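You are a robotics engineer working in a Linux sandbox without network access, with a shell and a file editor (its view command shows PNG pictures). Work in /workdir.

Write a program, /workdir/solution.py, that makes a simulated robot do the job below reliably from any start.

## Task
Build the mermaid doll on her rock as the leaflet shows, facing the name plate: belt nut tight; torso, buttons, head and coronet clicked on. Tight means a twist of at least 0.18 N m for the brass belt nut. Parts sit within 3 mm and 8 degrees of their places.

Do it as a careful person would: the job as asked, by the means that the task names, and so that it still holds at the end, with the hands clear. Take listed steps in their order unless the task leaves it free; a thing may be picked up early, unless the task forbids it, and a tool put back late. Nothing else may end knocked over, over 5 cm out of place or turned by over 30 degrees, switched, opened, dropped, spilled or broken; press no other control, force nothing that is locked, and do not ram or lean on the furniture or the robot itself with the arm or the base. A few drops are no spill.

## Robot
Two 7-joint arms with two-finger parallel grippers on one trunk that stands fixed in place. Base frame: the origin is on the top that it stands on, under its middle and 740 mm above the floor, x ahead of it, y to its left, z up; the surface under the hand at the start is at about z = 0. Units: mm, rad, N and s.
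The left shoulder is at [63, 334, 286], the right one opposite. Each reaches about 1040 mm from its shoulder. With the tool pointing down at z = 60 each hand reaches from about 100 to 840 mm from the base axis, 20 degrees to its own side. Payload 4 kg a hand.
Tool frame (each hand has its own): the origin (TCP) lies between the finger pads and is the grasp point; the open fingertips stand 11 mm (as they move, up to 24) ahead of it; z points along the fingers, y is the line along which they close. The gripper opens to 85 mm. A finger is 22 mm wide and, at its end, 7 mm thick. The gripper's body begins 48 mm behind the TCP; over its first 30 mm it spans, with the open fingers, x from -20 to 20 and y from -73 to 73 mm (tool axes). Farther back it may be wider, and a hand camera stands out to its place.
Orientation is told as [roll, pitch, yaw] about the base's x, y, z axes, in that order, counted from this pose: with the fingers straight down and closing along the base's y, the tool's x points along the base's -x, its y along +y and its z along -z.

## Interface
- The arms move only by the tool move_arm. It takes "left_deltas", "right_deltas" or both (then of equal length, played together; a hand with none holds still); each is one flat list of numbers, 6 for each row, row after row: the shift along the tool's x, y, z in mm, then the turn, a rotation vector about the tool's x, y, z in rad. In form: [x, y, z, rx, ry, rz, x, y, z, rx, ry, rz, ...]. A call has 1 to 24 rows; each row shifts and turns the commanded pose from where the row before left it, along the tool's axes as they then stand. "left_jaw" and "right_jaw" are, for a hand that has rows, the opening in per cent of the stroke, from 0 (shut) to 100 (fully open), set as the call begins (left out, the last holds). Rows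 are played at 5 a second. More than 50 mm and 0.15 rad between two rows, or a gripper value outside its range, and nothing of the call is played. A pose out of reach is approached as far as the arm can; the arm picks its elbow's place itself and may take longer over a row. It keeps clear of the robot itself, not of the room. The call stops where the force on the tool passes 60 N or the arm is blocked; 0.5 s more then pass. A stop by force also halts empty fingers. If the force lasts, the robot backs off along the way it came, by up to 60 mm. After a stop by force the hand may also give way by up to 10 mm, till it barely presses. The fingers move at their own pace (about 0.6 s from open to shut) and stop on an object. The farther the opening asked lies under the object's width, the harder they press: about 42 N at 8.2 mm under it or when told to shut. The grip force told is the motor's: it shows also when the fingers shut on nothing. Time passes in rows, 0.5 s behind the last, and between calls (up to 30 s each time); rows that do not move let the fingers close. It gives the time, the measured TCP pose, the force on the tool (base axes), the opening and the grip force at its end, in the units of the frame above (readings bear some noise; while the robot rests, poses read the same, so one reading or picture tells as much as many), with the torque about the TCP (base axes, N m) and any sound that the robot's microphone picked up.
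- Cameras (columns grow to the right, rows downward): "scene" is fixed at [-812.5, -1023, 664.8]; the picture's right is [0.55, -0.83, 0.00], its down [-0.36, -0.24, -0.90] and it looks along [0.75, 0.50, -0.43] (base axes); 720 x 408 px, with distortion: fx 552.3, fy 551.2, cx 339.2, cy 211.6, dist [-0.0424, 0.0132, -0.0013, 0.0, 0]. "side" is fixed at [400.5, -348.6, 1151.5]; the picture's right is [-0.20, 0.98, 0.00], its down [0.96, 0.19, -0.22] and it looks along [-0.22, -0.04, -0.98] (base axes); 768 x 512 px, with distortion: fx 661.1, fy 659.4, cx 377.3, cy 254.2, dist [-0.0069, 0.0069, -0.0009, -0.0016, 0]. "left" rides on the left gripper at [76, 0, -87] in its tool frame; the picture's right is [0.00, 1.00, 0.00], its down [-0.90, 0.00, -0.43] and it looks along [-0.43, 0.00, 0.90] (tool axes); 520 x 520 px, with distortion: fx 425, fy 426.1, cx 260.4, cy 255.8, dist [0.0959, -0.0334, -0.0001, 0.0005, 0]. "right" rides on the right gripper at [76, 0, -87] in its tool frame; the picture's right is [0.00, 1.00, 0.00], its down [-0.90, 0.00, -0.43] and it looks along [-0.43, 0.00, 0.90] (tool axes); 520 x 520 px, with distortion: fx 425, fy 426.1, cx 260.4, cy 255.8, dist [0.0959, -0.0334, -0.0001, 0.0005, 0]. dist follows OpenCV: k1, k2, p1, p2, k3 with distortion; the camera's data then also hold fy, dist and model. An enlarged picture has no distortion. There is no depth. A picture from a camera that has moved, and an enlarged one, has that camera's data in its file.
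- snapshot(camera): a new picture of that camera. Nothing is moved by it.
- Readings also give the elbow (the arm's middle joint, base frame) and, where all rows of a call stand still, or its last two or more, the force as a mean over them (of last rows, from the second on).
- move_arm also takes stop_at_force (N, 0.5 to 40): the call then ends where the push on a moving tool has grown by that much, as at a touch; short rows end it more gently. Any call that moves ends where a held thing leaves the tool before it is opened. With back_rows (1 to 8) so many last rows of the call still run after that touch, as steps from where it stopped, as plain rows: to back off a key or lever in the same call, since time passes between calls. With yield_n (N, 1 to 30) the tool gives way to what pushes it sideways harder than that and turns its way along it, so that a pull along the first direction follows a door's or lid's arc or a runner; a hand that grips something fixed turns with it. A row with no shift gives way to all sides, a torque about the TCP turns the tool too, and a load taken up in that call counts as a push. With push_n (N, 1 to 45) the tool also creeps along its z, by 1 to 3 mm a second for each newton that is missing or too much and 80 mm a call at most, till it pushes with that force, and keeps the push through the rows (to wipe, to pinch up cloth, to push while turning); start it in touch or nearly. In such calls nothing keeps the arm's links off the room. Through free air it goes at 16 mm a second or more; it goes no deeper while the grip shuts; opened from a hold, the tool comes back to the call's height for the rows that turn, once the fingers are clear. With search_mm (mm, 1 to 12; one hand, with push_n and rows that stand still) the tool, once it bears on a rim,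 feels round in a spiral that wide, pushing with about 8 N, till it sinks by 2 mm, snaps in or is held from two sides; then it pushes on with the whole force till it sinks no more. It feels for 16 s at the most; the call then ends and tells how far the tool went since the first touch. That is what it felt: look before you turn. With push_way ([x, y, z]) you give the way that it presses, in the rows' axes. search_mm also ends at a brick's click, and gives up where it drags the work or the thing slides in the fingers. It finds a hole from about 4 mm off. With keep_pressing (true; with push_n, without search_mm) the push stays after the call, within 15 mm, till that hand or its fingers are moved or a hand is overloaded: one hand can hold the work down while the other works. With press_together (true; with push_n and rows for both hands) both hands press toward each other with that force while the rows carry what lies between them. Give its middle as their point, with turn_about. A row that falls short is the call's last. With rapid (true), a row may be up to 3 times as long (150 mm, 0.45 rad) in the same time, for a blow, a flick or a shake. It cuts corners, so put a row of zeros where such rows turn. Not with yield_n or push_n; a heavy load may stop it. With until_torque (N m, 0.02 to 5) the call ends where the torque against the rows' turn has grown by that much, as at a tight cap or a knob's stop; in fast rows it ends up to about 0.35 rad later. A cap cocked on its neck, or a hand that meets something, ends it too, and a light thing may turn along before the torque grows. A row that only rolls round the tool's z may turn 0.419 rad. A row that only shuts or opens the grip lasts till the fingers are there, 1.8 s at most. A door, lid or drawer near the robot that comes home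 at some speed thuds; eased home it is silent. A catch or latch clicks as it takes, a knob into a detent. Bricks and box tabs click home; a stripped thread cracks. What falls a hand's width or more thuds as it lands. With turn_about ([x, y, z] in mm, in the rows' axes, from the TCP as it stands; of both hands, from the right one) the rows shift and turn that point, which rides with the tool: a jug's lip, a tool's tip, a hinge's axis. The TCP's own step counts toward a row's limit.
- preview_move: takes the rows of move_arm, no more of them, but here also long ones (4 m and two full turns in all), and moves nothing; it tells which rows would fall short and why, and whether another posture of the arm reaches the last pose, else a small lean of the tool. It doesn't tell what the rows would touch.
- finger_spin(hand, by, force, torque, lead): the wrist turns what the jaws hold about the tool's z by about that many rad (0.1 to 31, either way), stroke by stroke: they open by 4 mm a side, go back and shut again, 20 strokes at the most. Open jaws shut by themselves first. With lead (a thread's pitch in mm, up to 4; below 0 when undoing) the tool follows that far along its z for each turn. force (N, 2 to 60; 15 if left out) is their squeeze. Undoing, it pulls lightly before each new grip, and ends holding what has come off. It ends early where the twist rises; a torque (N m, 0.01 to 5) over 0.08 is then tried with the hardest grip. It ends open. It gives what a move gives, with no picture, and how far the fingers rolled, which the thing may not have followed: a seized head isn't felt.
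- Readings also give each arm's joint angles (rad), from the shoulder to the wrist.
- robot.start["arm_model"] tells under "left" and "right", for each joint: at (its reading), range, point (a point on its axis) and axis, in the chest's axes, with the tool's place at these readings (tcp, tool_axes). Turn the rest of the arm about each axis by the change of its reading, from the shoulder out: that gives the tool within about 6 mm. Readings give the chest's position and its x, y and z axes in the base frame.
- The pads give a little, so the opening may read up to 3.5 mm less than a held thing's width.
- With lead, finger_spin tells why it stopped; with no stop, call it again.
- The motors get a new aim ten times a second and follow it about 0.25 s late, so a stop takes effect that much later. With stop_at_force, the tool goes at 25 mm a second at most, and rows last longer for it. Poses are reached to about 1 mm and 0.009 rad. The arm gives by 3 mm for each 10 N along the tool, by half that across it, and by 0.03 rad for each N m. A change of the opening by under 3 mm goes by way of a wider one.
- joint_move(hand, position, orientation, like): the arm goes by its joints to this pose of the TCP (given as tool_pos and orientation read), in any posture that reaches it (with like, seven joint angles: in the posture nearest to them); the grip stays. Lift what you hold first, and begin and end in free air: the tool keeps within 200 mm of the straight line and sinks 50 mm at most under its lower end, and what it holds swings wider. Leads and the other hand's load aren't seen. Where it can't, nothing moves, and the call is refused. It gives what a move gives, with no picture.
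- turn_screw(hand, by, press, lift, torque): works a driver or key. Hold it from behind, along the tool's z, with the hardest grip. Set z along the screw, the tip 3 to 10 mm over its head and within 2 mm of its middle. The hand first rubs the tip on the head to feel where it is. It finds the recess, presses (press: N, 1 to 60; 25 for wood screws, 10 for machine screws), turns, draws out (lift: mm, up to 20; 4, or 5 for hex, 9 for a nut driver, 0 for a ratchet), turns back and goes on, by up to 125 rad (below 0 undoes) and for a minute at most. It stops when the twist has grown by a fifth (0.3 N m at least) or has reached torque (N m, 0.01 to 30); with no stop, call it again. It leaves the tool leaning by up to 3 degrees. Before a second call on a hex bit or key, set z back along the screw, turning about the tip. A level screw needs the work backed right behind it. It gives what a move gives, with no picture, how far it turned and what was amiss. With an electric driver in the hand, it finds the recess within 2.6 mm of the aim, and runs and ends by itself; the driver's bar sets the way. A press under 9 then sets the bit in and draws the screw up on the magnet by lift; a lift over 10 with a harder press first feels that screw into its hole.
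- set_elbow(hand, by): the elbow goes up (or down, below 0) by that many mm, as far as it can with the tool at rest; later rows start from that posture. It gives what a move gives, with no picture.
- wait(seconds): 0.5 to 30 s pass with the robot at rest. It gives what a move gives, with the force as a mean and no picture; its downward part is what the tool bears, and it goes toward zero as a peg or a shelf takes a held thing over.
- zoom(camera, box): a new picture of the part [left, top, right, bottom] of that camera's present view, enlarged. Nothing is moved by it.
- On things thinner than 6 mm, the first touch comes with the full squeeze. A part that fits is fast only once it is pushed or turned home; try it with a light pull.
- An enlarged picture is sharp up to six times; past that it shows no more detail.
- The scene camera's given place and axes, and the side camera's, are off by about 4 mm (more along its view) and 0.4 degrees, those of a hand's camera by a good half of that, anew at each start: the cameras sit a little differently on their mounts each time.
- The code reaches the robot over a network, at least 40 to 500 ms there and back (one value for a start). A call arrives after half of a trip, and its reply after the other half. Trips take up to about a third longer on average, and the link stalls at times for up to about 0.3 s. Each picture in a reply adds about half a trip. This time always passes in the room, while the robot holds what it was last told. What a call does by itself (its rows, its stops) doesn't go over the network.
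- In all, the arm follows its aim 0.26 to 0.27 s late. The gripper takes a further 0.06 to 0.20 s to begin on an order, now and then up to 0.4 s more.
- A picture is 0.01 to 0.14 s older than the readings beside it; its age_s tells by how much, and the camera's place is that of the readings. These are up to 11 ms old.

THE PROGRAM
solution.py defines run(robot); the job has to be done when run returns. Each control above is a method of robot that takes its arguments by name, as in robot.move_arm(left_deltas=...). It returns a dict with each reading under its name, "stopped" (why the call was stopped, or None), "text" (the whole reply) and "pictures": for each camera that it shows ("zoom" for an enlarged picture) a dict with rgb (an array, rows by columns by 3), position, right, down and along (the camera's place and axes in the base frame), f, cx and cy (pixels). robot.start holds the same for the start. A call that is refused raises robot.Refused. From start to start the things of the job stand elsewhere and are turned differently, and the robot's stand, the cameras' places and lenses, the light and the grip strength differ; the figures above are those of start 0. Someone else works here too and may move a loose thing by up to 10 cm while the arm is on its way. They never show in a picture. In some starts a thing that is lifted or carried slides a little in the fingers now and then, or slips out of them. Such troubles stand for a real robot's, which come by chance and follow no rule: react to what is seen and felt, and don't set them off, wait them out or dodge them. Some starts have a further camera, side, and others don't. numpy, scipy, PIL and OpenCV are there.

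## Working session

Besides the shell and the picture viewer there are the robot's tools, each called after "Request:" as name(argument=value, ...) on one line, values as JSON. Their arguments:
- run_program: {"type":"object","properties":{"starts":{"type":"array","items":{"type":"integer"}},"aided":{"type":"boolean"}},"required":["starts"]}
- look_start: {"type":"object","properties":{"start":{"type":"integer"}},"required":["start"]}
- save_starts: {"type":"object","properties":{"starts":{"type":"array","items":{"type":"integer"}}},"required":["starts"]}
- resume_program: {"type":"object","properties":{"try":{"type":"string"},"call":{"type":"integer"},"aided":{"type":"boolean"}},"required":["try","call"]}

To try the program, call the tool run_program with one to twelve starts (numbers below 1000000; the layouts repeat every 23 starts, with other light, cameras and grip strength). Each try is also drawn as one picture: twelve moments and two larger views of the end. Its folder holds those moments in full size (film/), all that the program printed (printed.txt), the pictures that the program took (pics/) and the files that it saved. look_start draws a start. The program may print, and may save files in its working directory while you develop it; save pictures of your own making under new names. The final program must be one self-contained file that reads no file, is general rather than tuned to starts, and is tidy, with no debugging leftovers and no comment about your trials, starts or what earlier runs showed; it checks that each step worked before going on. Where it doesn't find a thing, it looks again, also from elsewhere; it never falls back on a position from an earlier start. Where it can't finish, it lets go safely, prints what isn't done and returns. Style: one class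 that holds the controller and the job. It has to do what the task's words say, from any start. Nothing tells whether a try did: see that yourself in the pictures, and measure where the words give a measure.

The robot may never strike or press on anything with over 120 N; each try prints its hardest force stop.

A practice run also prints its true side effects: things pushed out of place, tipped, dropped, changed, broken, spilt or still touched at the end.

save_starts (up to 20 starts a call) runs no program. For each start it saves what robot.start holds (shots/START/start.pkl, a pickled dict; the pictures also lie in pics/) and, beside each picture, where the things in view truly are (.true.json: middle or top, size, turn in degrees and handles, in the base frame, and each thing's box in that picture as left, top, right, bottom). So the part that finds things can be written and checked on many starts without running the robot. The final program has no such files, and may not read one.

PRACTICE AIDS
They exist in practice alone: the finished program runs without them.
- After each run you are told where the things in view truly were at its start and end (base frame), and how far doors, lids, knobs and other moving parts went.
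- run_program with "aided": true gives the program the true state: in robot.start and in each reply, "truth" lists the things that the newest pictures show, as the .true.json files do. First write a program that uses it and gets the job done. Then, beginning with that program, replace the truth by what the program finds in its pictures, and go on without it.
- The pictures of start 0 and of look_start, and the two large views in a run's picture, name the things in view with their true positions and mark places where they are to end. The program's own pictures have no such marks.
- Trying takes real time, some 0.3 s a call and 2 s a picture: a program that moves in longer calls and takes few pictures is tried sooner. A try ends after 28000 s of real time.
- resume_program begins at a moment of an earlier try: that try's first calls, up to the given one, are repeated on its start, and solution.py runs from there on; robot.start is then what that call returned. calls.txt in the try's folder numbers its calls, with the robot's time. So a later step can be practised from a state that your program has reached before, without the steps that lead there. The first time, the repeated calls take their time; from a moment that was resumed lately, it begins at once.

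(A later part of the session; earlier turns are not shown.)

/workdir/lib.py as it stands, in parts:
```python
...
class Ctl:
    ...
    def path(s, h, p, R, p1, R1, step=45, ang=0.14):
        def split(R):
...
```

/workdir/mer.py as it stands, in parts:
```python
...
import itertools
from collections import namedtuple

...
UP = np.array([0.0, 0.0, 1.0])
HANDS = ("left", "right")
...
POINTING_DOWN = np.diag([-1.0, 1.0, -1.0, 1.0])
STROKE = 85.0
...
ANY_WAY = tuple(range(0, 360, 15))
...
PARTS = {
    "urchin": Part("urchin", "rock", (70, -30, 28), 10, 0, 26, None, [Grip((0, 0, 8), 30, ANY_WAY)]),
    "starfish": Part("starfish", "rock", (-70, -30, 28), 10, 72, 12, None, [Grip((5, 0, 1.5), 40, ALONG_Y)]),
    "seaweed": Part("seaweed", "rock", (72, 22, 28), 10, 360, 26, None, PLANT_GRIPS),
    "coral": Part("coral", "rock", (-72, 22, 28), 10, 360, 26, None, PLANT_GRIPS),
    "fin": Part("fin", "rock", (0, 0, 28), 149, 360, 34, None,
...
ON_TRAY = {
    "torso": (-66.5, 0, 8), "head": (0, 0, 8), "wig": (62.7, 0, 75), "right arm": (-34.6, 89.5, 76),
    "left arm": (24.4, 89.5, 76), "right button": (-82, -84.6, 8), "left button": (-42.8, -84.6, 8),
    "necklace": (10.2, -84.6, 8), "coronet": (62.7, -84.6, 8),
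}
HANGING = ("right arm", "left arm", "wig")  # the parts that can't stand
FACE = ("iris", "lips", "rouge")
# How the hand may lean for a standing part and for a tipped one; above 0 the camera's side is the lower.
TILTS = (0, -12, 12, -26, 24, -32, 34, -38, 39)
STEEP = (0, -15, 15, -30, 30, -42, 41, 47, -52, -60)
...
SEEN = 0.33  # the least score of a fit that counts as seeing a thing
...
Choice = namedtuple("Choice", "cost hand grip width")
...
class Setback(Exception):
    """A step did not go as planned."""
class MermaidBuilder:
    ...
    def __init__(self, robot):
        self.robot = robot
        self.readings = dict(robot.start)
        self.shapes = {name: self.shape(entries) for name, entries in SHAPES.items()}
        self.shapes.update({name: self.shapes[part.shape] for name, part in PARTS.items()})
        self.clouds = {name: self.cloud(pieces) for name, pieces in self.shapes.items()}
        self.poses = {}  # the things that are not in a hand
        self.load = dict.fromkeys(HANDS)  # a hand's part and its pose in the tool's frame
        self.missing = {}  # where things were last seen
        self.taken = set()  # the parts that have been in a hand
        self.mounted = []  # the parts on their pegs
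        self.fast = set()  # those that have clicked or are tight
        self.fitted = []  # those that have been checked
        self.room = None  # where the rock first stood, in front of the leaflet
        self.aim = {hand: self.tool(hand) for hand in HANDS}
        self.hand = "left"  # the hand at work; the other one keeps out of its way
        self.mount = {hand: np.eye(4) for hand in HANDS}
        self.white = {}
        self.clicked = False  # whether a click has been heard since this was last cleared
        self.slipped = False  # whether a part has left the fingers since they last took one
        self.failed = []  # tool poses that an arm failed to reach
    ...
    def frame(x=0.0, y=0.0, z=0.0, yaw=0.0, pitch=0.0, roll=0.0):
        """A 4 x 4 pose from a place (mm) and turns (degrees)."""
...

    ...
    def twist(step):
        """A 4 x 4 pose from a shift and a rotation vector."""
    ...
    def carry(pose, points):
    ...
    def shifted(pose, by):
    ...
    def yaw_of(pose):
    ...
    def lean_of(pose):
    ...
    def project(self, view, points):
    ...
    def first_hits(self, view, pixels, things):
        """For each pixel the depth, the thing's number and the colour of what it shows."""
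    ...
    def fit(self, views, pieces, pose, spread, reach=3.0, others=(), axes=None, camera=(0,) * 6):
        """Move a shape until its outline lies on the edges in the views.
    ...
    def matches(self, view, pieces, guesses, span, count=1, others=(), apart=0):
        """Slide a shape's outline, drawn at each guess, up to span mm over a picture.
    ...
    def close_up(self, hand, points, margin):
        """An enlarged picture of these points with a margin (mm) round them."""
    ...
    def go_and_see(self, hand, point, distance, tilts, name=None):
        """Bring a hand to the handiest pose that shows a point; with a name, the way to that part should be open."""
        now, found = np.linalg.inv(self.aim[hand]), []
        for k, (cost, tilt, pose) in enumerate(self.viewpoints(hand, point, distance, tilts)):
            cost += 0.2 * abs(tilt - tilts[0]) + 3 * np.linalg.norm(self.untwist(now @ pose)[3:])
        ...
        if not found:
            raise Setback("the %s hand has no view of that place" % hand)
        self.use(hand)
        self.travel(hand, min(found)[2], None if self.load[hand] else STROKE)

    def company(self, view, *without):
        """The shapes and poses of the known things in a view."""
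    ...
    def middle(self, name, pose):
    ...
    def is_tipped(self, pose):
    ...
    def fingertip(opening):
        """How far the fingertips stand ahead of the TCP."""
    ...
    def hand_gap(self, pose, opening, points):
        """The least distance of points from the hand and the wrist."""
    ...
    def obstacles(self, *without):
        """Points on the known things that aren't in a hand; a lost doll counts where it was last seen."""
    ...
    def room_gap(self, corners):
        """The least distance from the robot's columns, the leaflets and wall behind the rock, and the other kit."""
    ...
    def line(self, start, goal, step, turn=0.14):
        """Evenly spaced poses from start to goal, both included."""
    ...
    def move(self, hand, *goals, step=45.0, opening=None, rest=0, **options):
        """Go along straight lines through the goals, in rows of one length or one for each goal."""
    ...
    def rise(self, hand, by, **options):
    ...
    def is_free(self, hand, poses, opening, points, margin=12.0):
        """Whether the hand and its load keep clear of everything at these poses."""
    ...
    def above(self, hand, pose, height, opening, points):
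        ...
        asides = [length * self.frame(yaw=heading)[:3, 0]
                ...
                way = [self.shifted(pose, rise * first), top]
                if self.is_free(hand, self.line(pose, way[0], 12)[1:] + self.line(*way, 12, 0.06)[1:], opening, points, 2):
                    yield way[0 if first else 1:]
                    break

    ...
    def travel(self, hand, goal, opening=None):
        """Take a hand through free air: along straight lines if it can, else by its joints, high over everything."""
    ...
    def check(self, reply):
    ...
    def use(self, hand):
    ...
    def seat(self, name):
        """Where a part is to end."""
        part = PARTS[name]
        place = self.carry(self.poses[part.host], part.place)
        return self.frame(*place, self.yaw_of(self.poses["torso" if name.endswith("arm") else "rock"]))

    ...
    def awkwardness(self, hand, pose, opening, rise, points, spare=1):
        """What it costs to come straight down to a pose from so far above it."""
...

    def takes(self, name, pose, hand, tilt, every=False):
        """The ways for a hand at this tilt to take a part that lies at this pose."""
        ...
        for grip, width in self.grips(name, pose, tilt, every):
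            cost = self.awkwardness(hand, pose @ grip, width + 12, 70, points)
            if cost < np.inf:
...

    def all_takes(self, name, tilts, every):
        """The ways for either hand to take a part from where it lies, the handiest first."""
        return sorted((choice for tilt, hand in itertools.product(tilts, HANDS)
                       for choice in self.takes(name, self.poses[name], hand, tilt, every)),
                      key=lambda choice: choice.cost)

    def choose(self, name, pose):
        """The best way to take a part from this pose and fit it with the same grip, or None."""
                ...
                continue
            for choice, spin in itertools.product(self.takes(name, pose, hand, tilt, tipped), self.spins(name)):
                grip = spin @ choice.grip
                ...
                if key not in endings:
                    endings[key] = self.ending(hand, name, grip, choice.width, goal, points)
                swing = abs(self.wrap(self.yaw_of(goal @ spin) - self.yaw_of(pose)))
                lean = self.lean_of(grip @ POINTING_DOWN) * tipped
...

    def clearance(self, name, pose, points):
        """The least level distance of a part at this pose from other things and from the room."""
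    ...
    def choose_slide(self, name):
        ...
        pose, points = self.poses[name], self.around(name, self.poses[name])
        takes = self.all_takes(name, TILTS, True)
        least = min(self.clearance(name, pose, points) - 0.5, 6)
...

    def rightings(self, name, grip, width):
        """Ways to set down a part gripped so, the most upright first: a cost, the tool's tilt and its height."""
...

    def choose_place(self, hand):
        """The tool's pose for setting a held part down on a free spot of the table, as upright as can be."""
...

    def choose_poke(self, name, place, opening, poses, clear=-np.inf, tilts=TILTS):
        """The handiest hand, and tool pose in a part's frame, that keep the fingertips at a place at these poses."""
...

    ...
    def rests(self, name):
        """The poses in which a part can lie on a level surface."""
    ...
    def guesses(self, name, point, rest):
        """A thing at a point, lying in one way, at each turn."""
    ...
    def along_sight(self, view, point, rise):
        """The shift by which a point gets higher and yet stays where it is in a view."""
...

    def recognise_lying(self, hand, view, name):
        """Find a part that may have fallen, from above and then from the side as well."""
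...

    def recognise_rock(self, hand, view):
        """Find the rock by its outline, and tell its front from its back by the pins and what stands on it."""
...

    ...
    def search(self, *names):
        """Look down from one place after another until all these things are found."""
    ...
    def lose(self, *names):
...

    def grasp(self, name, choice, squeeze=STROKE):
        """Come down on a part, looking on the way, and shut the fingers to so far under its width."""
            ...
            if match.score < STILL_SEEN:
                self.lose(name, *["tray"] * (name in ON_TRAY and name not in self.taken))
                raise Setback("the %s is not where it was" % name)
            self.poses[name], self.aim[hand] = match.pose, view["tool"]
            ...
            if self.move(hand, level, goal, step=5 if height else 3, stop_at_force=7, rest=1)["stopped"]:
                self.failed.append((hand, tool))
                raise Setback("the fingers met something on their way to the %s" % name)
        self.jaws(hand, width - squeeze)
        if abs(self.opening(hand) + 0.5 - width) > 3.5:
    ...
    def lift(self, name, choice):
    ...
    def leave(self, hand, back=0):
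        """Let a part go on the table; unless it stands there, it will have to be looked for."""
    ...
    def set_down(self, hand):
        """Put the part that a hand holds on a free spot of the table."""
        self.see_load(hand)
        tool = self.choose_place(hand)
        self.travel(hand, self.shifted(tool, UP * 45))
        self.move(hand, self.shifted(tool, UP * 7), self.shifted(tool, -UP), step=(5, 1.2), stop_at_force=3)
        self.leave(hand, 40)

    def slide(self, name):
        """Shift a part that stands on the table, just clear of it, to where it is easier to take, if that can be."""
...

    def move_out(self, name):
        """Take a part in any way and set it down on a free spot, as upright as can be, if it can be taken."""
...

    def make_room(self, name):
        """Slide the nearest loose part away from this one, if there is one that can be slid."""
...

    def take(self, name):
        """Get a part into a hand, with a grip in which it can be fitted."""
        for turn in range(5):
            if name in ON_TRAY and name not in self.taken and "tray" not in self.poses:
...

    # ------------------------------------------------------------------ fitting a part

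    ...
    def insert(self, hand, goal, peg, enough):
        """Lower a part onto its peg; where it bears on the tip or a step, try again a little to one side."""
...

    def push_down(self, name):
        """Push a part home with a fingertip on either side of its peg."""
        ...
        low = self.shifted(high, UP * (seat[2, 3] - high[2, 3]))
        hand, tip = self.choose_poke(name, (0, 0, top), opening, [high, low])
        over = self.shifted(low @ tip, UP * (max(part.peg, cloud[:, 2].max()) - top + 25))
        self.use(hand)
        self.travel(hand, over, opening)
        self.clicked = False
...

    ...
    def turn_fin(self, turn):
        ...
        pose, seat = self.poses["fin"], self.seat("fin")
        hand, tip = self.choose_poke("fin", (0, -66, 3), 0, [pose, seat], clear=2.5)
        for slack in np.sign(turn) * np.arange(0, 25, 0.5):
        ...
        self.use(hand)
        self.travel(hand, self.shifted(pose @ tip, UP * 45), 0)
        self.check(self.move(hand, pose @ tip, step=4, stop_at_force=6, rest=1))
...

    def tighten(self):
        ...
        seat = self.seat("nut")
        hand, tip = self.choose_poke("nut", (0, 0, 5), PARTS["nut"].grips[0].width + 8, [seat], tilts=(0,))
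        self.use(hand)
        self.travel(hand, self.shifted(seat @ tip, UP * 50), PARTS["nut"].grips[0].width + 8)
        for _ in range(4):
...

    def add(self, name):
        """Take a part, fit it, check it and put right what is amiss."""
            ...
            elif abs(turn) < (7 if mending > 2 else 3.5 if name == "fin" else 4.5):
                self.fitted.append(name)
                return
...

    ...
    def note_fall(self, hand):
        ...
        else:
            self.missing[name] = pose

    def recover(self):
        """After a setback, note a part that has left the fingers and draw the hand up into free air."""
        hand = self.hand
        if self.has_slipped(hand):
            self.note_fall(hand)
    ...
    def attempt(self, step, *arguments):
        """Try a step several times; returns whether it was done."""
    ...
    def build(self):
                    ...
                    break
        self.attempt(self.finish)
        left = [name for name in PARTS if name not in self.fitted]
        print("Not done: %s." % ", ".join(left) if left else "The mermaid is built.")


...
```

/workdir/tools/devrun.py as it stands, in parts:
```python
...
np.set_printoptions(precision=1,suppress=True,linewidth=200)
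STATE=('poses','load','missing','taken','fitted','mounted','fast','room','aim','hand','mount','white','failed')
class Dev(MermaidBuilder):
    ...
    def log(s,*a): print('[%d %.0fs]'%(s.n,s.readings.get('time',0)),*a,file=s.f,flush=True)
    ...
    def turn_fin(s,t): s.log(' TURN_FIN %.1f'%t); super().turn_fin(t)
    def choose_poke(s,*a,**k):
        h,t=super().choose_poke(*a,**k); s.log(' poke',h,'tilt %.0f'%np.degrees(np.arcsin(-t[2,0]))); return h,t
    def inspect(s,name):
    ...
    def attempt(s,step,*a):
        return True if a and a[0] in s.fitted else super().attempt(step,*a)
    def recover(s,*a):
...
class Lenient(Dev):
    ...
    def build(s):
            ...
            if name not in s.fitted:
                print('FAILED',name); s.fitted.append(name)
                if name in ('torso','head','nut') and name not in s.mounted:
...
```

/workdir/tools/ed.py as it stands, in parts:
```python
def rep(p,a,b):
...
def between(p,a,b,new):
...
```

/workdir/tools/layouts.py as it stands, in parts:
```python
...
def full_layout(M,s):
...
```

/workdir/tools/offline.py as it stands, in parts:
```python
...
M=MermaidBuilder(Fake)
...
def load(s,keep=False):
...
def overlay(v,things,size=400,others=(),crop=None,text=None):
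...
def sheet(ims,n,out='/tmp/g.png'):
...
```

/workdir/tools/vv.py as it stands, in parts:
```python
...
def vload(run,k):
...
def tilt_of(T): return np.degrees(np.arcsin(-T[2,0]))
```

```bash
cd /workdir && cat > /tmp/a.py <<'E'
import sys; sys.path.insert(0,'/workdir/tools')
from vv import *
import time
M.poses=full_layout(M,16); M.room=M.poses['rock']; M.hand='left'
M.poses['urchin']=M.seat('urchin')
print({k:(v[:2,3].round(),) for k,v in M.poses.items() if k not in ON_TRAY})
M.poses['starfish']=M.frame(114,336,0,-116)
t=time.time(); print(M.choose('starfish',M.poses['starfish']),time.time()-t)
T=M.all_takes('starfish',STEEP,True); print([(c.hand,round(c.cost),round(tilt_of(M.poses['starfish']@c.grip))) for c in T][:10],time.time()-t)
print(M.clearance('starfish',M.poses['starfish'],M.obstacles('starfish')))
for n in PARTS:
    t=time.time(); R=M.rests(n); print(n,[round(M.lean_of(r)) for r in R],'%.1f'%(time.time()-t))
E
python3 /tmp/a.py; python3 tools/vv.py 3 420 026_start16 n 27 30 33
```

```text
{'rock': (array([279., 101.]),), 'fin': (array([250., 273.]),), 'purple tail section': (array([337., 431.]),), 'blue tail section': (array([452., 266.]),), 'teal tail section': (array([399., 339.]),), 'green tail section': (array([385., 250.]),), 'frill': (array([508., 341.]),), 'coral': (array([320., 358.]),), 'seaweed': (array([271., 423.]),), 'starfish': (array([178., 384.]),), 'urchin': (array([238.,  37.]),), 'nut': (array([416., 424.]),), 'tray': (array([ 217., -133.]),)}
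None 0.2356090545654297
[] 0.8478052616119385
-15.62397516944263
urchin [0, 180, 106] 0.4
starfish [0, 180, 141] 0.1
seaweed [0, 95, 95, 96, 92, 91, 92, 90, 90, 89, 87, 87] 0.0
coral [0, 94, 94, 89, 89, 89, 88, 89, 89, 87, 87, 89, 87] 0.1
fin [0, 177, 88, 88, 90] 0.1
purple tail section [0, 180, 72, 125] 0.8
blue tail section [0, 180, 71] 0.5
teal tail section [0, 180, 71] 0.5
green tail section [0, 180, 77] 0.9
frill [0, 180, 85] 0.3
nut [0, 180, 90, 117] 0.6
torso [0, 87, 98, 63, 63, 144, 144, 180] 0.1
right arm [96, 60, 114, 71, 84, 88, 125, 81, 122, 101] 0.1
left arm [96, 60, 114, 71, 84, 88, 125, 81, 122, 101] 0.0
right button [0, 180, 89] 0.6
left button [0, 180, 89] 0.7
necklace [0, 180, 91] 0.2
head [0, 85, 119, 180] 0.1
wig [112, 89, 176, 35, 62, 34, 34, 90, 90] 0.1
coronet [0, 180, 83, 108] 0.2
```

View /tmp/g.png

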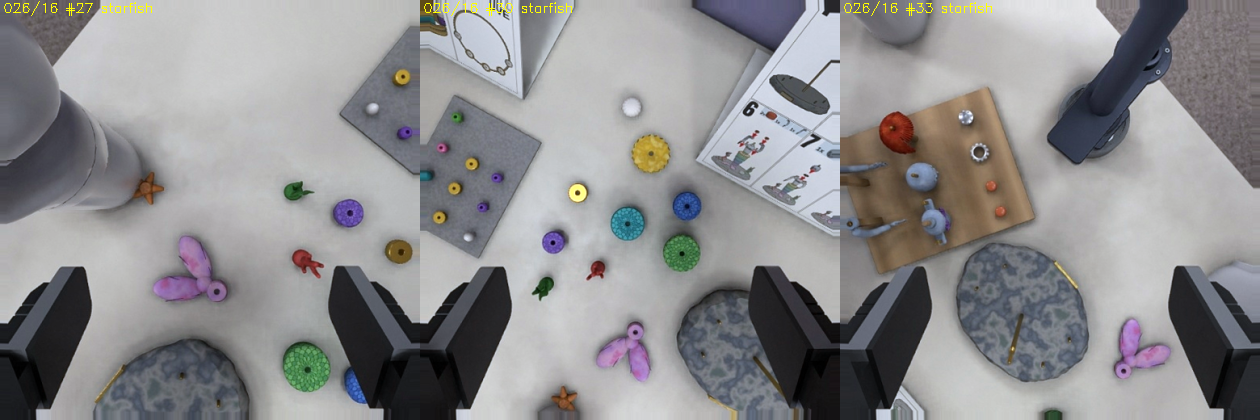

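```bash
cd /workdir && for r in runs/026*; do awk -v r=${r#runs/026_start} '/LYING/ && !/ none /{l=$0; sub(/^\[[^]]*\] *LYING /,"",l); sub(/\[[0-9. ]*\] cpu.*/,"",l); n=0; printf "\n%s %s:", r, l; next} l!="" && /examine/ && n<2 {n++; match($0,/ [01]\.[0-9][0-9] /); printf "%s", substr($0,RSTART,5); next} l!="" && /Setback|jaws -/ {s=$0; sub(/^\[[^]]*\] */,"",s); printf " %s", substr(s,1,50); l=""}' $r/log.txt; done | grep -v -E "green|frill \[2" | cut -c1-170
```

```text
10 #34-36 starfish [167.8 397.8   7. ] lean 0 : Setback: there is no free way for the right hand
10 #49-52 right button [291.2  69.7  36.6] lean 90 : Setback: a move was stopped: stopped in row 6 (lef
10 #54-57 right button [319.4  60.7  36.7] lean 93 : Setback: there is no free way for the left hand
10 #62-65 right button [272.1 288.5   5.2] lean 0 : 0.55 0.49 jaws -69: w 15.6 grip 34 dz -0.4 [-0.5  1.   0.2]
10 #73-75 left button [253.5  19.3  33.1] lean 0 : 0.76 0.68 jaws -69: w 15.9 grip 34 dz -0.6 [ 0.4  0.  -0.8]
10 #83-87 necklace [233.9 -30.    4.1] lean 172 : Setback: there is no free grip on the necklace
10 #91-95 head [262.8 -33.8  29.9] lean 16 : 0.25 Setback: the head is not where it was
10 #97-101 head [261.3 -34.7  27.1] lean 65 : 0.57 0.55 jaws -44: w 40.3 grip 34 dz -0.2 [-0.2  0.5  0.3]
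16 #56-60 wig [288.9 -28.2  29.6] lean 126 : 0.59 0.62 jaws -29: w 55.3 grip 40 dz 0.4 [ 0.6  0.  -0.2]
16 #65-69 wig [ 332.4 -334.9   23.8] lean 91 : 0.62 0.58 jaws -29: w 54.8 grip 41 dz -0.5 [-0.5 -1.   0.8]
16 #91-95 coronet [305.3 197.8   7.1] lean 0 : Setback: there is no free grip on the coronet
18 #30-32 starfish [148.  425.2   7. ] lean 0 : 0.80 0.81 jaws -45: w 40.0 grip 21 dz 0.8 [-0.1 -0.3  0.5]
18 #48-51 nut [350.2 272.    6. ] lean 0 : 0.70 0.76 jaws -57: w 27.9 grip 22 dz -0.8 [ 0.9  0.1 -0.3]
18 #59-63 torso [295.6 -33.4  39.8] lean 0 : 0.64 0.69 jaws -55: w 28.7 grip 22 dz -0.2 [ 0.5 -0.2 -0.3]
18 #87-92 left arm [397.6 -87.2  20.1] lean 97 : 0.74 0.73 jaws -69: w 15.2 grip 22 dz -0.0 [-0.5 -0.2  2.7]
2 #69-73 left arm [ 187.9 -383.    13.8] lean 65 : Setback: there is no free grip on the left arm
6 #40-44 seaweed [269.9 274.2   8.4] lean 96 : 0.75 0.75 jaws -64: w 21.4 grip 35 dz 0.2 [0.9 0.4 0.1]
6 #58-62 coral [379.3 311.7   7.6] lean 94 : 0.85 0.84 jaws -64: w 20.8 grip 35 dz -0.6 [-0.3  0.6 -0.2]
6 #85-89 urchin [477.9  74.   12.9] lean 10 : Setback: there is no free grip on the urchin
6 #93-97 fin [182.1 158.6  18.3] lean 154 : Setback: there is no free grip on the fin
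8 #96-100 urchin [ 473.2 -168.7    8.5] lean 176 : 0.36 0.24 Setback: the urchin is not where it was
8 #103-105 urchin [ 474.1 -168.4    5.5] lean 173 : 0.51 0.49 jaws -55: w 29.8 grip 29 dz 0.5 [-0.6  0.1  1.9]
8 #110-113 urchin [  18.2 -153.9   12.6] lean 102 : 0.36 0.38 jaws -55: w 29.0 grip 29 dz 0.6 [-0.6 -2.3  2.3]
8 #118-120 urchin [  67.4 -159.9    9.5] lean 0 : 0.35 0.32 Setback: the urchin is not where it was
8 #123-127 urchin [  67.6 -160.3    9.5] lean 0 : 0.36 0.32 Setback: the urchin is not where it was
8 #130-134 urchin [  67.7 -160.     9.5] lean 0 : 0.38 0.33 Setback: the urchin is not where it was
8 #137-140 urchin [  67.6 -160.4    9.5] lean 0 : 0.36 0.34 jaws -55: w 29.4 grip 29 dz -0.1 [-0.1  0.8 -0.4]
8 #156-160 fin [ 223.1 -292.1    5.7] lean 178 : 0.53 0.61 jaws -59: w 25.8 grip 28 dz -0.4 [ 0.5 -0.1 -0.3]
8 #165-169 fin [ -48.9 -859.7    4.4] lean 179 : 0.61 0.62 jaws -59: w 25.6 grip 29 dz -0.1 [0.2 0.2 0.3]
9 #40-42 purple tail section [232.7 221.   14.1] lean 74 : 0.84 0.87 jaws -52: w 32.2 grip 26 dz -0.3 [-0.2  0.5  0.2]
9 #59-61 blue tail section [397.1 220.2  10.3] lean 179 : 0.86 0.86 jaws -43: w 41.0 grip 27 dz 1.5 [ 0.9  0.5 -0.1]
9 #75-78 teal tail section [356.7 219.3   9.9] lean 176 : 0.87 0.81 jaws -35: w 49.8 grip 27 dz 1.3 [1.  0.  2.5]
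9 #147-151 frill [461.9 303.4   5. ] lean 0 : 0.72 0.69 jaws -29: w 56.3 grip 27 dz -1.0 [0.9 0.6 0.4]
```

```bash
cd /workdir && cat > /tmp/a.py <<'E'
import sys; sys.path.insert(0,'/workdir/tools')
from vv import *
import re
ims=[]
for f in sorted(glob.glob('runs/026*/log.txt')):
    run=f.split('/')[1]
    for l in open(f):
        m=re.search(r'LYING #(\d+)-(\d+) (.*?) \[(.*?)\] lean (\d+)',l)
        if not m or 'none' in m[3] or m[3][:5] in('green','frill'): continue
        n,b=m[3],int(m[2])
        try: vload(run,b+1)
        except Exception: continue
        T=M.poses.get(n,M.missing.get(n)); sc=[]
        if np.linalg.norm(M.middle(n,T)-np.array(m[4].split(),float))>5: print(run,n,'no pose'); continue
        for k in range(int(m[1])+1,b+1):
            v=vload(run,k); sc.append(M.fit([v],M.shapes[n],T,(1,1,1,2,2,2),1.5,M.company(v,n)).score)
        print(run[9:],n,m[1],np.array(sc)*100)
        if 'button' in n or 'coronet' in n or n=='head': ims.append(overlay(v,[(M.shapes[n],T)],300))
sheet(ims,4)
E
python3 /tmp/a.py
```

```text
10 starfish 34 [79. 67.]
10 right button 49 [63.3  0.  64.3]
10 right button 54 [62.1  0.  72.2]
10 right button 62 [81.2  0.  63. ]
10 left button 73 [84.5 70.6]
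10 necklace 83 [63.3  0.   0.  32. ]
10 head 91 [36.3  0.  29.9 39.8]
10 head 97 [45.2  0.   0.  43.4]
16 wig 56 [ 0.  80.2 79.  69.6]
16 wig 65 [ 0.  63.9 64.  67.9]
16 coronet 91 [0. 0. 0. 0.]
18 starfish 30 [85.  80.9]
18 nut 48 [68.5  0.  76.3]
18 torso 59 [ 0.  53.3  0.  68.2]
18 left arm 87 [ 0.  65.4  0.  66.5 72. ]
2 left arm 69 [ 0.  22.7 17.6 36.1]
6 seaweed 40 [75.2 75.1 75.5 67.5]
6 coral 58 [83.  80.5 81.9 83.7]
6 urchin 85 [79.4  0.   0.  62.3]
8 urchin 96 [66.1  0.   0.  48.2]
8 urchin 103 [67.5 44.2]
8 urchin 110 [44.4  0.  28.6]
8 urchin 118 [59.6 41.1]
8 urchin 123 [64.6  0.   0.  40.3]
8 urchin 130 [65.1  0.   0.  40.7]
8 urchin 137 [66.1  0.  40.2]
8 fin 156 [51.9 51.8 53.3 52.8]
8 fin 165 [54.2 54.3 56.9 56.2]
9 purple tail section 40 [79.9 81. ]
9 blue tail section 59 [86.8 85. ]
9 teal tail section 75 [81.4 82.2 79.5]
```

View /tmp/g.png

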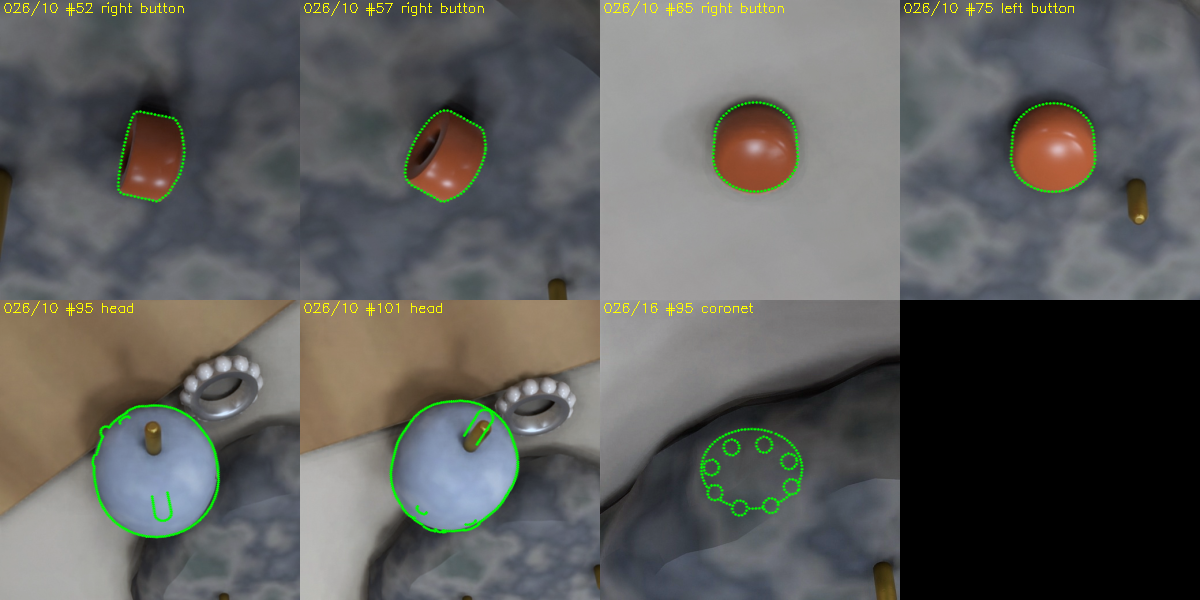

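```bash
cd /workdir && cp -r src src_ctx8 && cat > /tmp/e.py <<'E'
import sys; sys.path.insert(0,'/workdir/tools')
from ed import *
P='src/50_plan.py'
rep('src/40_moves.py','''                if self.is_free(hand, self.line(pose, way[0], 12)[1:] + self.line(*way, 12, 0.06)[1:], opening, points, 2):
''','''                steps = self.line(pose, way[0], 12)[1:] + self.line(*way, 12, 0.06)[1:]
                if self.is_free(hand, steps, opening, points, 2):
''')
rep(P,'def takes(self, name, pose, hand, tilt, every=False):','def takes(self, name, pose, hand, tilt, every, spare):')
rep(P,'width + 12, 70, points)','width + 12, 70, points, spare)')
rep(P,'def all_takes(self, name, tilts, every):','def all_takes(self, name, tilts, spare=1):')
rep(P,'hand, tilt, every)),','hand, tilt, True, spare)),')
rep(P,'def choose(self, name, pose):','def choose(self, name, pose, spare=1):')
rep(P,'self.takes(name, pose, hand, tilt, tipped), self.spins','self.takes(name, pose, hand, tilt, tipped, spare), self.spins')
rep(P,'choice.width, goal, points)\n','choice.width, goal, points, spare)\n')
rep(P,'self.all_takes(name, TILTS, True)','self.all_takes(name, TILTS)')
between(P,'    def choose_place(','    def choose_poke(','''    def retreat(self, hand):
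        """How far a hand must draw back from its part for that to be free to fall over."""
        name, held, width = self.load[hand]
        reach = np.linalg.norm(self.carry(held, self.clouds[name]) - UP * self.fingertip(width), axis=1).max()
        return min(reach + 15, 90) if self.lean_of(held @ POINTING_DOWN) > 30 else 0

    def choose_place(self, hand):
        """The tool's pose for setting a held part down on a free spot of the table, as upright as can be."""
        name, held, width = self.load[hand]
        points, now, back = self.obstacles(), self.aim[hand][:3, 3], self.frame(z=-self.retreat(hand))
        spots = self.carry(self.room, list(itertools.product(range(-380, 421, 50), range(-230, 121, 50), [0])))
        spots = [spot for spot in spots[cKDTree(points[:, :2]).query(spots[:, :2])[0] > 65]
                 if self.room_gap(spot[None]) > 80]
        for _, tilt, height in self.rightings(name, np.linalg.inv(held), width):
            found = []
            for spot in spots:
                near = points[np.abs(points - spot)[:, :2].max(1) < 330]
                tools = [self.frame(*spot[:2], height, turn, -tilt) @ POINTING_DOWN for turn in range(0, 360, 20)]
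                costs = [self.awkwardness(hand, tool, width + 8, 44, near) for tool in tools]
                found += [(cost + 0.02 * np.linalg.norm(spot - now), len(found), tool)
                          for cost, _, tool in sorted(zip(costs, range(18), tools))[:1]
                          if cost < np.inf and self.awkwardness(hand, tool @ back, width + 8, 70, near) < np.inf]
            tools = [tool for _, _, tool in sorted(found)[:15]]
            if tools:
                return next((tool for tool in tools if self.is_handy(name, tool @ held)), tools[0])
        raise Setback("there is no free place for the %s" % name)

    def is_handy(self, name, pose):
        """Whether a part, once righted, would be easy to take from where it is at this pose."""
        if PARTS[name].host not in self.poses:
            return True
        choice = self.choose(name, pose if name in HANGING else self.frame(*pose[:2, 3], 0, self.yaw_of(pose)))
        return choice is not None and choice.cost < 36

    def rakes(self, name):
        """Ways to drag a part into the open, the best first: a hand, its pose for touching the part and the stroke."""
        pose, points = self.poses[name], self.obstacles(name)
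        own = self.carry(pose, self.clouds[name])
        ways = [self.frame(yaw=heading)[:3, 0] for heading in range(0, 360, 20)]
        rooms = np.array([[self.clearance(name, self.shifted(pose, way * length), points)
                           for length in (0, 10, 25, 45, 70)] for way in ways])
        for k in np.argsort(-rooms.sum(1)):
            along = (own - own.mean(0)) @ ways[k]
            for ahead in (along.min() - 11, along.min() / 2, 0, along.max() / 2):
                spot = own.mean(0) + ways[k] * ahead
                under = own[np.linalg.norm((own - spot)[:, :2], axis=1) < 6, 2]
                spot[2], stroke = under.max(initial=own[:, 2].min() + 3), ways[k] * (70 + 10 * (not len(under)))
                ends = [self.frame(*spot + stroke * share) for share in (0, 0.5, 1)]
                choice = rooms[k].min() > min(rooms[k, 0], 4) - 1 and self.choose_poke(
                    name, (0, 0, 0), 0, ends, -3 if len(under) else 1, STEEP, 0.2)
                if choice:
                    yield choice.hand, ends[0] @ choice.grip, stroke

''')
between(P,'    def choose_poke(',None,'''    def choose_poke(self, name, place, opening, poses, clear=-np.inf, tilts=TILTS, spare=1):
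        """The handiest way to keep the fingertips at a place in a frame that takes these poses, or None."""
        points, own, best = self.obstacles(name), self.carry(self.poses[name], self.clouds[name]), None
        for tilt, heading, hand in itertools.product(tilts, ANY_WAY, HANDS):
            cost, least = 0.35 * abs(tilt) + 3 * (hand != self.hand), best.cost if best else np.inf
            tip = self.frame(*place, heading, -tilt) @ POINTING_DOWN
            tip = tip @ self.frame(-7 * np.sign(tilt), 0, -self.fingertip(opening))
            if cost + 2 * len(poses) < least and self.hand_gap(poses[0] @ tip, opening, own) > clear:
                for pose in poses:
                    cost += self.awkwardness(hand, pose @ tip, opening, 45, points, spare) if cost < least else 0
                if cost < least:
                    best = Choice(cost, hand, tip, opening)
        return best
''')
J='src/70_job.py'
rep(J,'''        tool = self.choose_place(hand)
''','''        tool, back = self.choose_place(hand), self.retreat(hand)
''')
rep(J,'self.leave(hand, 40)','self.leave(hand, back)')
between(J,'    def move_out(','    def make_room(','''    def move_out(self, name, spare):
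        """Take a part in any way and set it down on a free spot, as upright as can be, if it can be taken."""
        found = [(choice.cost + way[0], k, choice) for k, choice in enumerate(self.all_takes(name, STEEP, spare))
                 for way in self.rightings(name, choice.grip, choice.width)[:1]]
        if found:
            self.lift(name, min(found)[2])
            self.set_down(self.hand)
        return bool(found)

    def rake(self, name):
        """Drag a part into the open with shut fingers behind it or on top of it, in another way each time."""
        ways = list(itertools.islice(self.rakes(name), 1 + self.raked[name] % 5))
        if not ways:
            return False
        hand, touch, stroke = ways[-1]
        self.raked[name] += 1
        self.use(hand)
        self.travel(hand, self.shifted(touch, UP * 45), 0)
        if self.move(hand, self.shifted(touch, UP * 12), self.shifted(touch, -UP), step=(4, 1),
                     stop_at_force=2.5)["stopped"]:
            self.rise(hand, -1, rest=1)
        self.move(hand, self.shifted(self.aim[hand], stroke), step=4, stop_at_force=8)
        self.poses[name] = self.shifted(self.poses[name], stroke / 2)
        self.lose(name)
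        self.check(self.rise(hand, 45, step=8))
        return True

''')
between(J,'        for turn in range(5):','    # ------------------------------------------------------------------ fitting a part','''        for turn in range(6):
            if name in ON_TRAY and name not in self.taken and "tray" not in self.poses:
                self.search("tray")
            if name not in self.poses:
                self.search(name)
            choice = self.choose(name, self.poses[name], spare=int(turn < 4))
            if (choice is None or choice.cost > 36 and turn == 0) and self.slide(name):
                continue
            if choice:
                return self.lift(name, choice)
            if not (self.move_out(name, 1) or self.make_room(name) or self.move_out(name, 0) or self.rake(name)):
                break
        raise Setback("there is no free grip on the %s" % name)

''')
rep(J,'''    def push_down(self, name):''','''    def poke(self, name, *wishes, **options):
        """The hand, made ready, and the tool's pose for touching a part with the fingertips."""
        choice = (self.choose_poke(name, *wishes, **options)
                  or self.choose_poke(name, *wishes, **options, spare=0))
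        if choice is None:
            raise Setback("the fingertips can't get at the %s" % name)
        self.use(choice.hand)
        return choice.hand, choice.grip

    def push_down(self, name):''')
rep(J,'self.choose_poke(name, (0, 0, top), opening, [high, low])','self.poke(name, (0, 0, top), opening, [high, low])')
rep(J,'''        self.use(hand)
        self.travel(hand, over, opening)''','''        self.travel(hand, over, opening)''')
rep(J,'self.choose_poke("fin"','self.poke("fin"')
rep(J,'''        self.use(hand)
        self.travel(hand, self.shifted(pose @ tip, UP * 45), 0)''','''        self.travel(hand, self.shifted(pose @ tip, UP * 45), 0)''')
rep(J,'self.choose_poke("nut"','self.poke("nut"')
rep(J,'''        self.use(hand)
        self.travel(hand, self.shifted(seat @ tip, UP * 50)''','''        self.travel(hand, self.shifted(seat @ tip, UP * 50)''')
rep(J,'''        part = PARTS[name]
        if "rock" not in self.poses:''','''        part = PARTS[name]
        self.fitted.discard(name)
        if "rock" not in self.poses:''')
rep(J,'self.fitted.append(name)','self.fitted.add(name)')
rep(J,'''        else:
            self.missing[name] = pose

''','''        else:
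            self.missing[name] = pose
        if self.room is not None and np.linalg.norm((pose - self.room)[:2, 3]) < 200:
            self.struck |= self.fitted & set(FREE_TO_TURN) - ({"fin"} if "nut" in self.fast else set())

''')
rep(J,'''                    break
        self.attempt(self.finish)''','''                    break
                while self.struck:
                    self.attempt(self.add, self.struck.pop())
        self.attempt(self.finish)''')
rep('src/04_parts.py','''FACE = (''','''FREE_TO_TURN = ("urchin", "starfish", "seaweed", "coral", "fin", "wig")
FACE = (''')
C='src/05_class.py'
rep(C,'''        self.fitted = []  # those that have been checked
''','''        self.fitted = set()  # those that have been checked
        self.struck = set()  # those that a falling part may have hit since
        self.raked = Counter()  # how often each part has been dragged
        self.blanks = []  # places where a part seemed to be and could not be taken
''')
rep('src/00_head.py','import namedtuple','import Counter, namedtuple')
F='src/60_find.py'
between(F,'    def recognise_lying(','    def recognise_rock(','''    def fit_lying(self, views, name, start, others):
        """Fit a part that may lie in any way; where it would be mostly hidden, or was missed before, it counts less."""
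        match = self.fit(views, self.shapes[name], start, (4, 4, 4 if views[1:] else 1, 7, 7, 7), 3 + len(views[1:]),
                         others, self.frame(*self.middle(name, start)))
        points = self.carry(match.pose, self.clouds[name][::5])
        depths = self.first_hits(views[0], self.project(views[0], points), others)[0]
        shown = (depths > self.carry(views[0]["inverse"], points)[:, 2] - 3).mean()
        missed = sum(np.linalg.norm(points.mean(0) - place) < 20 for place in self.blanks)
        return match._replace(score=match.score * min(shown / 0.6, 1) - 0.05 * missed)

    def tipped_further(self, name, pose, lean):
        """A part's pose, tipped about its middle by so much toward each side."""
        middle = self.frame(*self.carry(pose, self.clouds[name].mean(0)))
        count = int(np.ceil((22 if name == "head" else 16) * np.sin(np.radians(lean))))
        axes = [self.frame(yaw=360 * k / count)[:3, 0] @ (pose[:3, :3].T if name == "head" else np.eye(3))
                for k in range(count)]
        return [middle @ self.twist(np.r_[0, 0, 0, np.radians(lean) * axis]) @ np.linalg.inv(middle) @ pose
                for axis in axes]

    def recognise_lying(self, hand, view, name):
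        """Find a part that may have fallen, from above and then from the side as well."""
        rests, found = self.rests(name), []
        for guess in self.spot(view, name, rests):
            point = self.middle(name, guess)
            level = next(level for level in (28, 8, 0)
                         if level <= self.level(point + self.along_sight(view, point, level)))
            shift = self.along_sight(view, point, level)
            top = self.close_up(hand, self.carry(guess, self.clouds[name]) + shift, 20)
            others = self.company(top)
            for rest in rests:
                starts = self.guesses(name, np.r_[(point + shift)[:2], level], rest)
                found += [(self.fit_lying([top], name, start.pose, others), top)
                          for start in self.matches(top, self.shapes[name], starts, 25, 2, others)]
        found.sort(key=lambda each: -each[0].score)
        if not found or found[0][0].score < 0.8 * SEEN:
            return
        first, top = found[0]
        self.go_and_see(hand, self.middle(name, first.pose), 230, (15, 0, 28, -12), name)
        views = [top, self.close_up(hand, self.carry(first.pose, self.clouds[name]), 20)]
        others = self.company(views[1])
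        starts = [self.shifted(match.pose, self.along_sight(top, self.middle(name, match.pose), rise))
                  for match in [match for match, seen in found if seen is top][:6] for rise in (0, 9)]
        match = self.best(self.fit_lying(views, name, start, others) for start in starts)
        leaning = self.best(self.fit_lying(views, name, start, others)
                            for lean in range(16, 180 if name == "head" else 40, 16)
                            for start in self.tipped_further(name, match.pose, lean))
        match = leaning if leaning.score > match.score + 0.02 else match
        if match.score > SEEN:
            pose = match.pose
            if name == "necklace" and pose[2, 2] < 0:
                pose = pose @ self.frame(z=self.clouds[name][:, 2].max(), roll=180)
            level = self.level(pose[:3, 3])
            stands = not self.is_tipped(pose) and abs(pose[2, 3] - level) < 4
            self.poses[name] = self.frame(*pose[:2, 3], level, self.yaw_of(pose)) if stands else pose

''')
rep(J,'''            self.failed.append((hand, tool))
            raise Setback("the fingers did not shut on the %s" % name)''','''            self.failed.append((hand, tool))
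            self.doubt(name)
            raise Setback("the fingers did not shut on the %s" % name)''')
rep(J,'''                self.lose(name, *["tray"] * (name in ON_TRAY and name not in self.taken))
''','''                self.doubt(name)
''')
rep(J,'''    def grasp(self, name, choice, squeeze=STROKE):''','''    def doubt(self, name):
        """Give up where a part seemed to be, so that it is looked for again."""
        self.blanks.append(self.carry(self.poses[name], self.clouds[name].mean(0)))
        self.lose(name, *["tray"] * (name in ON_TRAY and name not in self.taken))

    def grasp(self, name, choice, squeeze=STROKE):''')
E
python3 /tmp/e.py; python3 build.py; awk 'length>120' mer.py; sed -i "s/'fitted','mounted'/'fitted','struck','raked','blanks','mounted'/; s/s.fitted.append(name)/s.fitted.add(name)/" tools/devrun.py; python3 - <<'E'
import re
s=open('/workdir/tools/devrun.py').read()
s=s.replace('''    def choose_poke(s,*a,**k):
        h,t=super().choose_poke(*a,**k)''','''    def rake(s,name):
        r=super().rake(name); s.log(' RAKE',name,r); return r
    def poke(s,*a,**k):
        h,t=super().poke(*a,**k)''')
s=s.replace("        return True if a and a[0] in s.fitted else super().attempt(step,*a)","        return super().attempt(step,*a)")
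open('/workdir/tools/devrun.py','w').write(s)
E
cat > /tmp/a.py <<'E'
import sys; sys.path.insert(0,'/workdir/tools')
from vv import *
import time
M.poses=full_layout(M,16); M.room=M.poses['rock']; M.hand='left'
M.poses['urchin']=M.seat('urchin')
M.poses['starfish']=M.frame(114,336,0,-116)
t=time.time()
T=M.all_takes('starfish',STEEP,0); print([(c.hand,round(c.cost),round(tilt_of(M.poses['starfish']@c.grip))) for c in T][:10],time.time()-t)
for h,p,s in itertools.islice(M.rakes('starfish'),4): print(h,(p@M.frame(z=24.3))[:3,3],tilt_of(p),s,time.time()-t)
E
python3 /tmp/a.py
```

```text
[] 0.77333664894104
```

```bash
cd /workdir && cat >> /tmp/a.py <<'E'
pose=M.poses['starfish']; points=M.obstacles('starfish')
ways = [M.frame(yaw=heading)[:3, 0] for heading in range(0, 360, 20)]
rooms = np.array([[M.clearance('starfish', M.shifted(pose, way * length), points) for length in (0, 10, 25, 45, 70)] for way in ways])
print(rooms[np.argsort(-rooms.sum(1))[:4]], np.argsort(-rooms.sum(1))[:4]*20)
print(M.room_gap(np.array([[114,336,10.]])), M.carry(np.linalg.inv(M.room),[114,336,0]))
for x in (114,120,124):
  out=[]
  for tilt,heading,hand in itertools.product(STEEP,ANY_WAY,HANDS):
    tip = M.frame(x,336,12, heading, -tilt) @ POINTING_DOWN@ M.frame(-7 * np.sign(tilt), 0, -M.fingertip(0))
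    out.append((round(M.gap(hand,tip,0,points,0.2),1),tilt,heading,hand))
  print(sorted(out)[::-1][:5])
import pickle
for s in (0,1,2,5,16):
    d=pickle.load(open(f'/workdir/shots/{s}/start.pkl','rb')); j=d['arm_model']['left']; print(d['chest position'], j['joints'][0] if 'joints' in j else j)
E
python3 /tmp/a.py | cut -c1-400
```

```text
[] 0.6116735935211182
[[-15.6  -6.4   7.8  27.3  51.9]
 [-15.6  -5.7   9.3  28.1  30.8]
 [-15.6  -8.1   4.7  21.7  42.8]
 [-15.6 -10.6  -0.3  11.1  30. ]] [40 20 60 80]
4.332310828824497 [-206.3 -199.7    0. ]
[(np.float64(-7.5), -60, 345, 'right'), (np.float64(-8.1), -60, 330, 'right'), (np.float64(-9.3), 47, 180, 'left'), (np.float64(-9.5), 47, 195, 'left'), (np.float64(-9.5), -52, 345, 'right')]
[(np.float64(-1.5), -60, 345, 'right'), (np.float64(-2.1), -60, 330, 'right'), (np.float64(-3.3), 47, 180, 'left'), (np.float64(-3.5), -52, 345, 'right'), (np.float64(-3.5), -60, 315, 'right')]
[(np.float64(2.5), -60, 345, 'right'), (np.float64(1.9), -60, 330, 'right'), (np.float64(0.7), 47, 180, 'left'), (np.float64(0.5), -52, 345, 'right'), (np.float64(0.2), 47, 195, 'left')]
[0.1, -0.0, 285.8] {'at': [0.64891, 0.77458, 0.02583, 0.60423, -0.01833, 1.76278, 2.50751], 'range': [[-3.05433, 3.05433], [-2.19911, 2.19911], [-3.05433, 3.05433], [0.03491, 2.53073], [-3.05433, 3.05433], [-2.04204, 2.04204], [-3.05433, 3.05433]], 'point': [[60.0, 330.0, -128.3], [63.2, 334.3, 0.0], [184.3, 250.4, 150.4], [297.8, 156.3, 300.6], [458.9, 30.0, 340.3], [542.5, -31.8, 360.6], [542.5,
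[-0.1, -0.2, 285.9] {'at': [2.04151, -0.63687, 1.45752, 1.76575, 0.63582, 1.47952, 2.46336], 'range': [[-3.05433, 3.05433], [-2.19911, 2.19911], [-3.05433, 3.05433], [0.03491, 2.53073], [-3.05433, 3.05433], [-2.04204, 2.04204], [-3.05433, 3.05433]], 'point': [[60.0, 330.0, -128.3], [64.8, 327.6, 0.0], [127.2, 436.2, 169.2], [181.0, 543.5, 342.1], [339.8, 409.1, 327.1], [421.9, 342.9, 317.6], [422.
[0.0, -0.0, 286.0] {'at': [0.79046, 0.44349, -0.09163, 1.43623, 0.04119, 1.26397, 2.25619], 'range': [[-3.05433, 3.05433], [-2.19911, 2.19911], [-3.05433, 3.05433], [0.03491, 2.53073], [-3.05433, 3.05433], [-2.04204, 2.04204], [-3.05433, 3.05433]], 'point': [[60.0, 330.0, -128.3], [63.8, 333.8, 0.0], [131.9, 274.1, 190.1], [190.5, 205.9, 380.3], [311.3, 47.9, 317.6], [375.1, -30.4, 285.6], [375.0,
[-0.1, -0.2, 285.7] {'at': [-0.72588, 0.4372, -1.20829, 1.52838, 0.40963, 1.45752, 2.64452], 'range': [[-3.05433, 3.05433], [-2.19911, 2.19911], [-3.05433, 3.05433], [0.03491, 2.53073], [-3.05433, 3.05433], [-2.04204, 2.04204], [-3.05433, 3.05433]], 'point': [[60.0, 330.0, -128.3], [56.4, 334.0, 0.0], [118.8, 397.9, 190.6], [182.9, 451.8, 383.7], [362.4, 347.8, 363.0], [454.9, 297.5, 351.2], [455.
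[0.1, 0.0, 285.9] {'at': [0.54315, 0.29897, 1.03097, 1.51809, -0.25691, 1.46817, -2.64714], 'range': [[-3.05433, 3.05433], [-2.19911, 2.19911], [-3.05433, 3.05433], [0.03491, 2.53073], [-3.05433, 3.05433], [-2.04204, 2.04204], [-3.05433, 3.05433]], 'point': [[60.0, 330.0, -128.3], [62.8, 334.6, 0.0], [119.1, 308.0, 201.1], [175.0, 270.5, 400.5], [360.3, 363.3, 377.9], [453.2, 413.1, 367.2], [453.5
```

```bash
cd /workdir && cat > /tmp/b.py <<'E'
import sys; sys.path.insert(0,'/workdir/tools')
from vv import *
ims=[]
for k in (27,28,29,30,31,32,34):
    v=vload('026_start16',k); c=M.project(v,np.array([100,334,5.]))
    if not ((c>0)&(c<520)).all(): continue
    r=70*v['f']/np.linalg.norm(v['pose'][:3,3]-[100,334,5]); im=overlay(v,[],500,crop=(c,r))
    for R,z,col in ((46,1,(0,255,0)),(40,1,(255,0,0)),(46,40,(0,255,255))):
        t=np.linspace(0,6.28,60); px=M.project(v,np.c_[60+R*np.cos(t),330+R*np.sin(t),t*0+z])
        for u in (px-(c-r))*500/(2*r): cv2.circle(im,tuple(u.round().astype(int)),1,col,-1)
    ims.append(im)
sheet(ims[:3],3)
E
python3 /tmp/b.py
```

```text
(no output)
```

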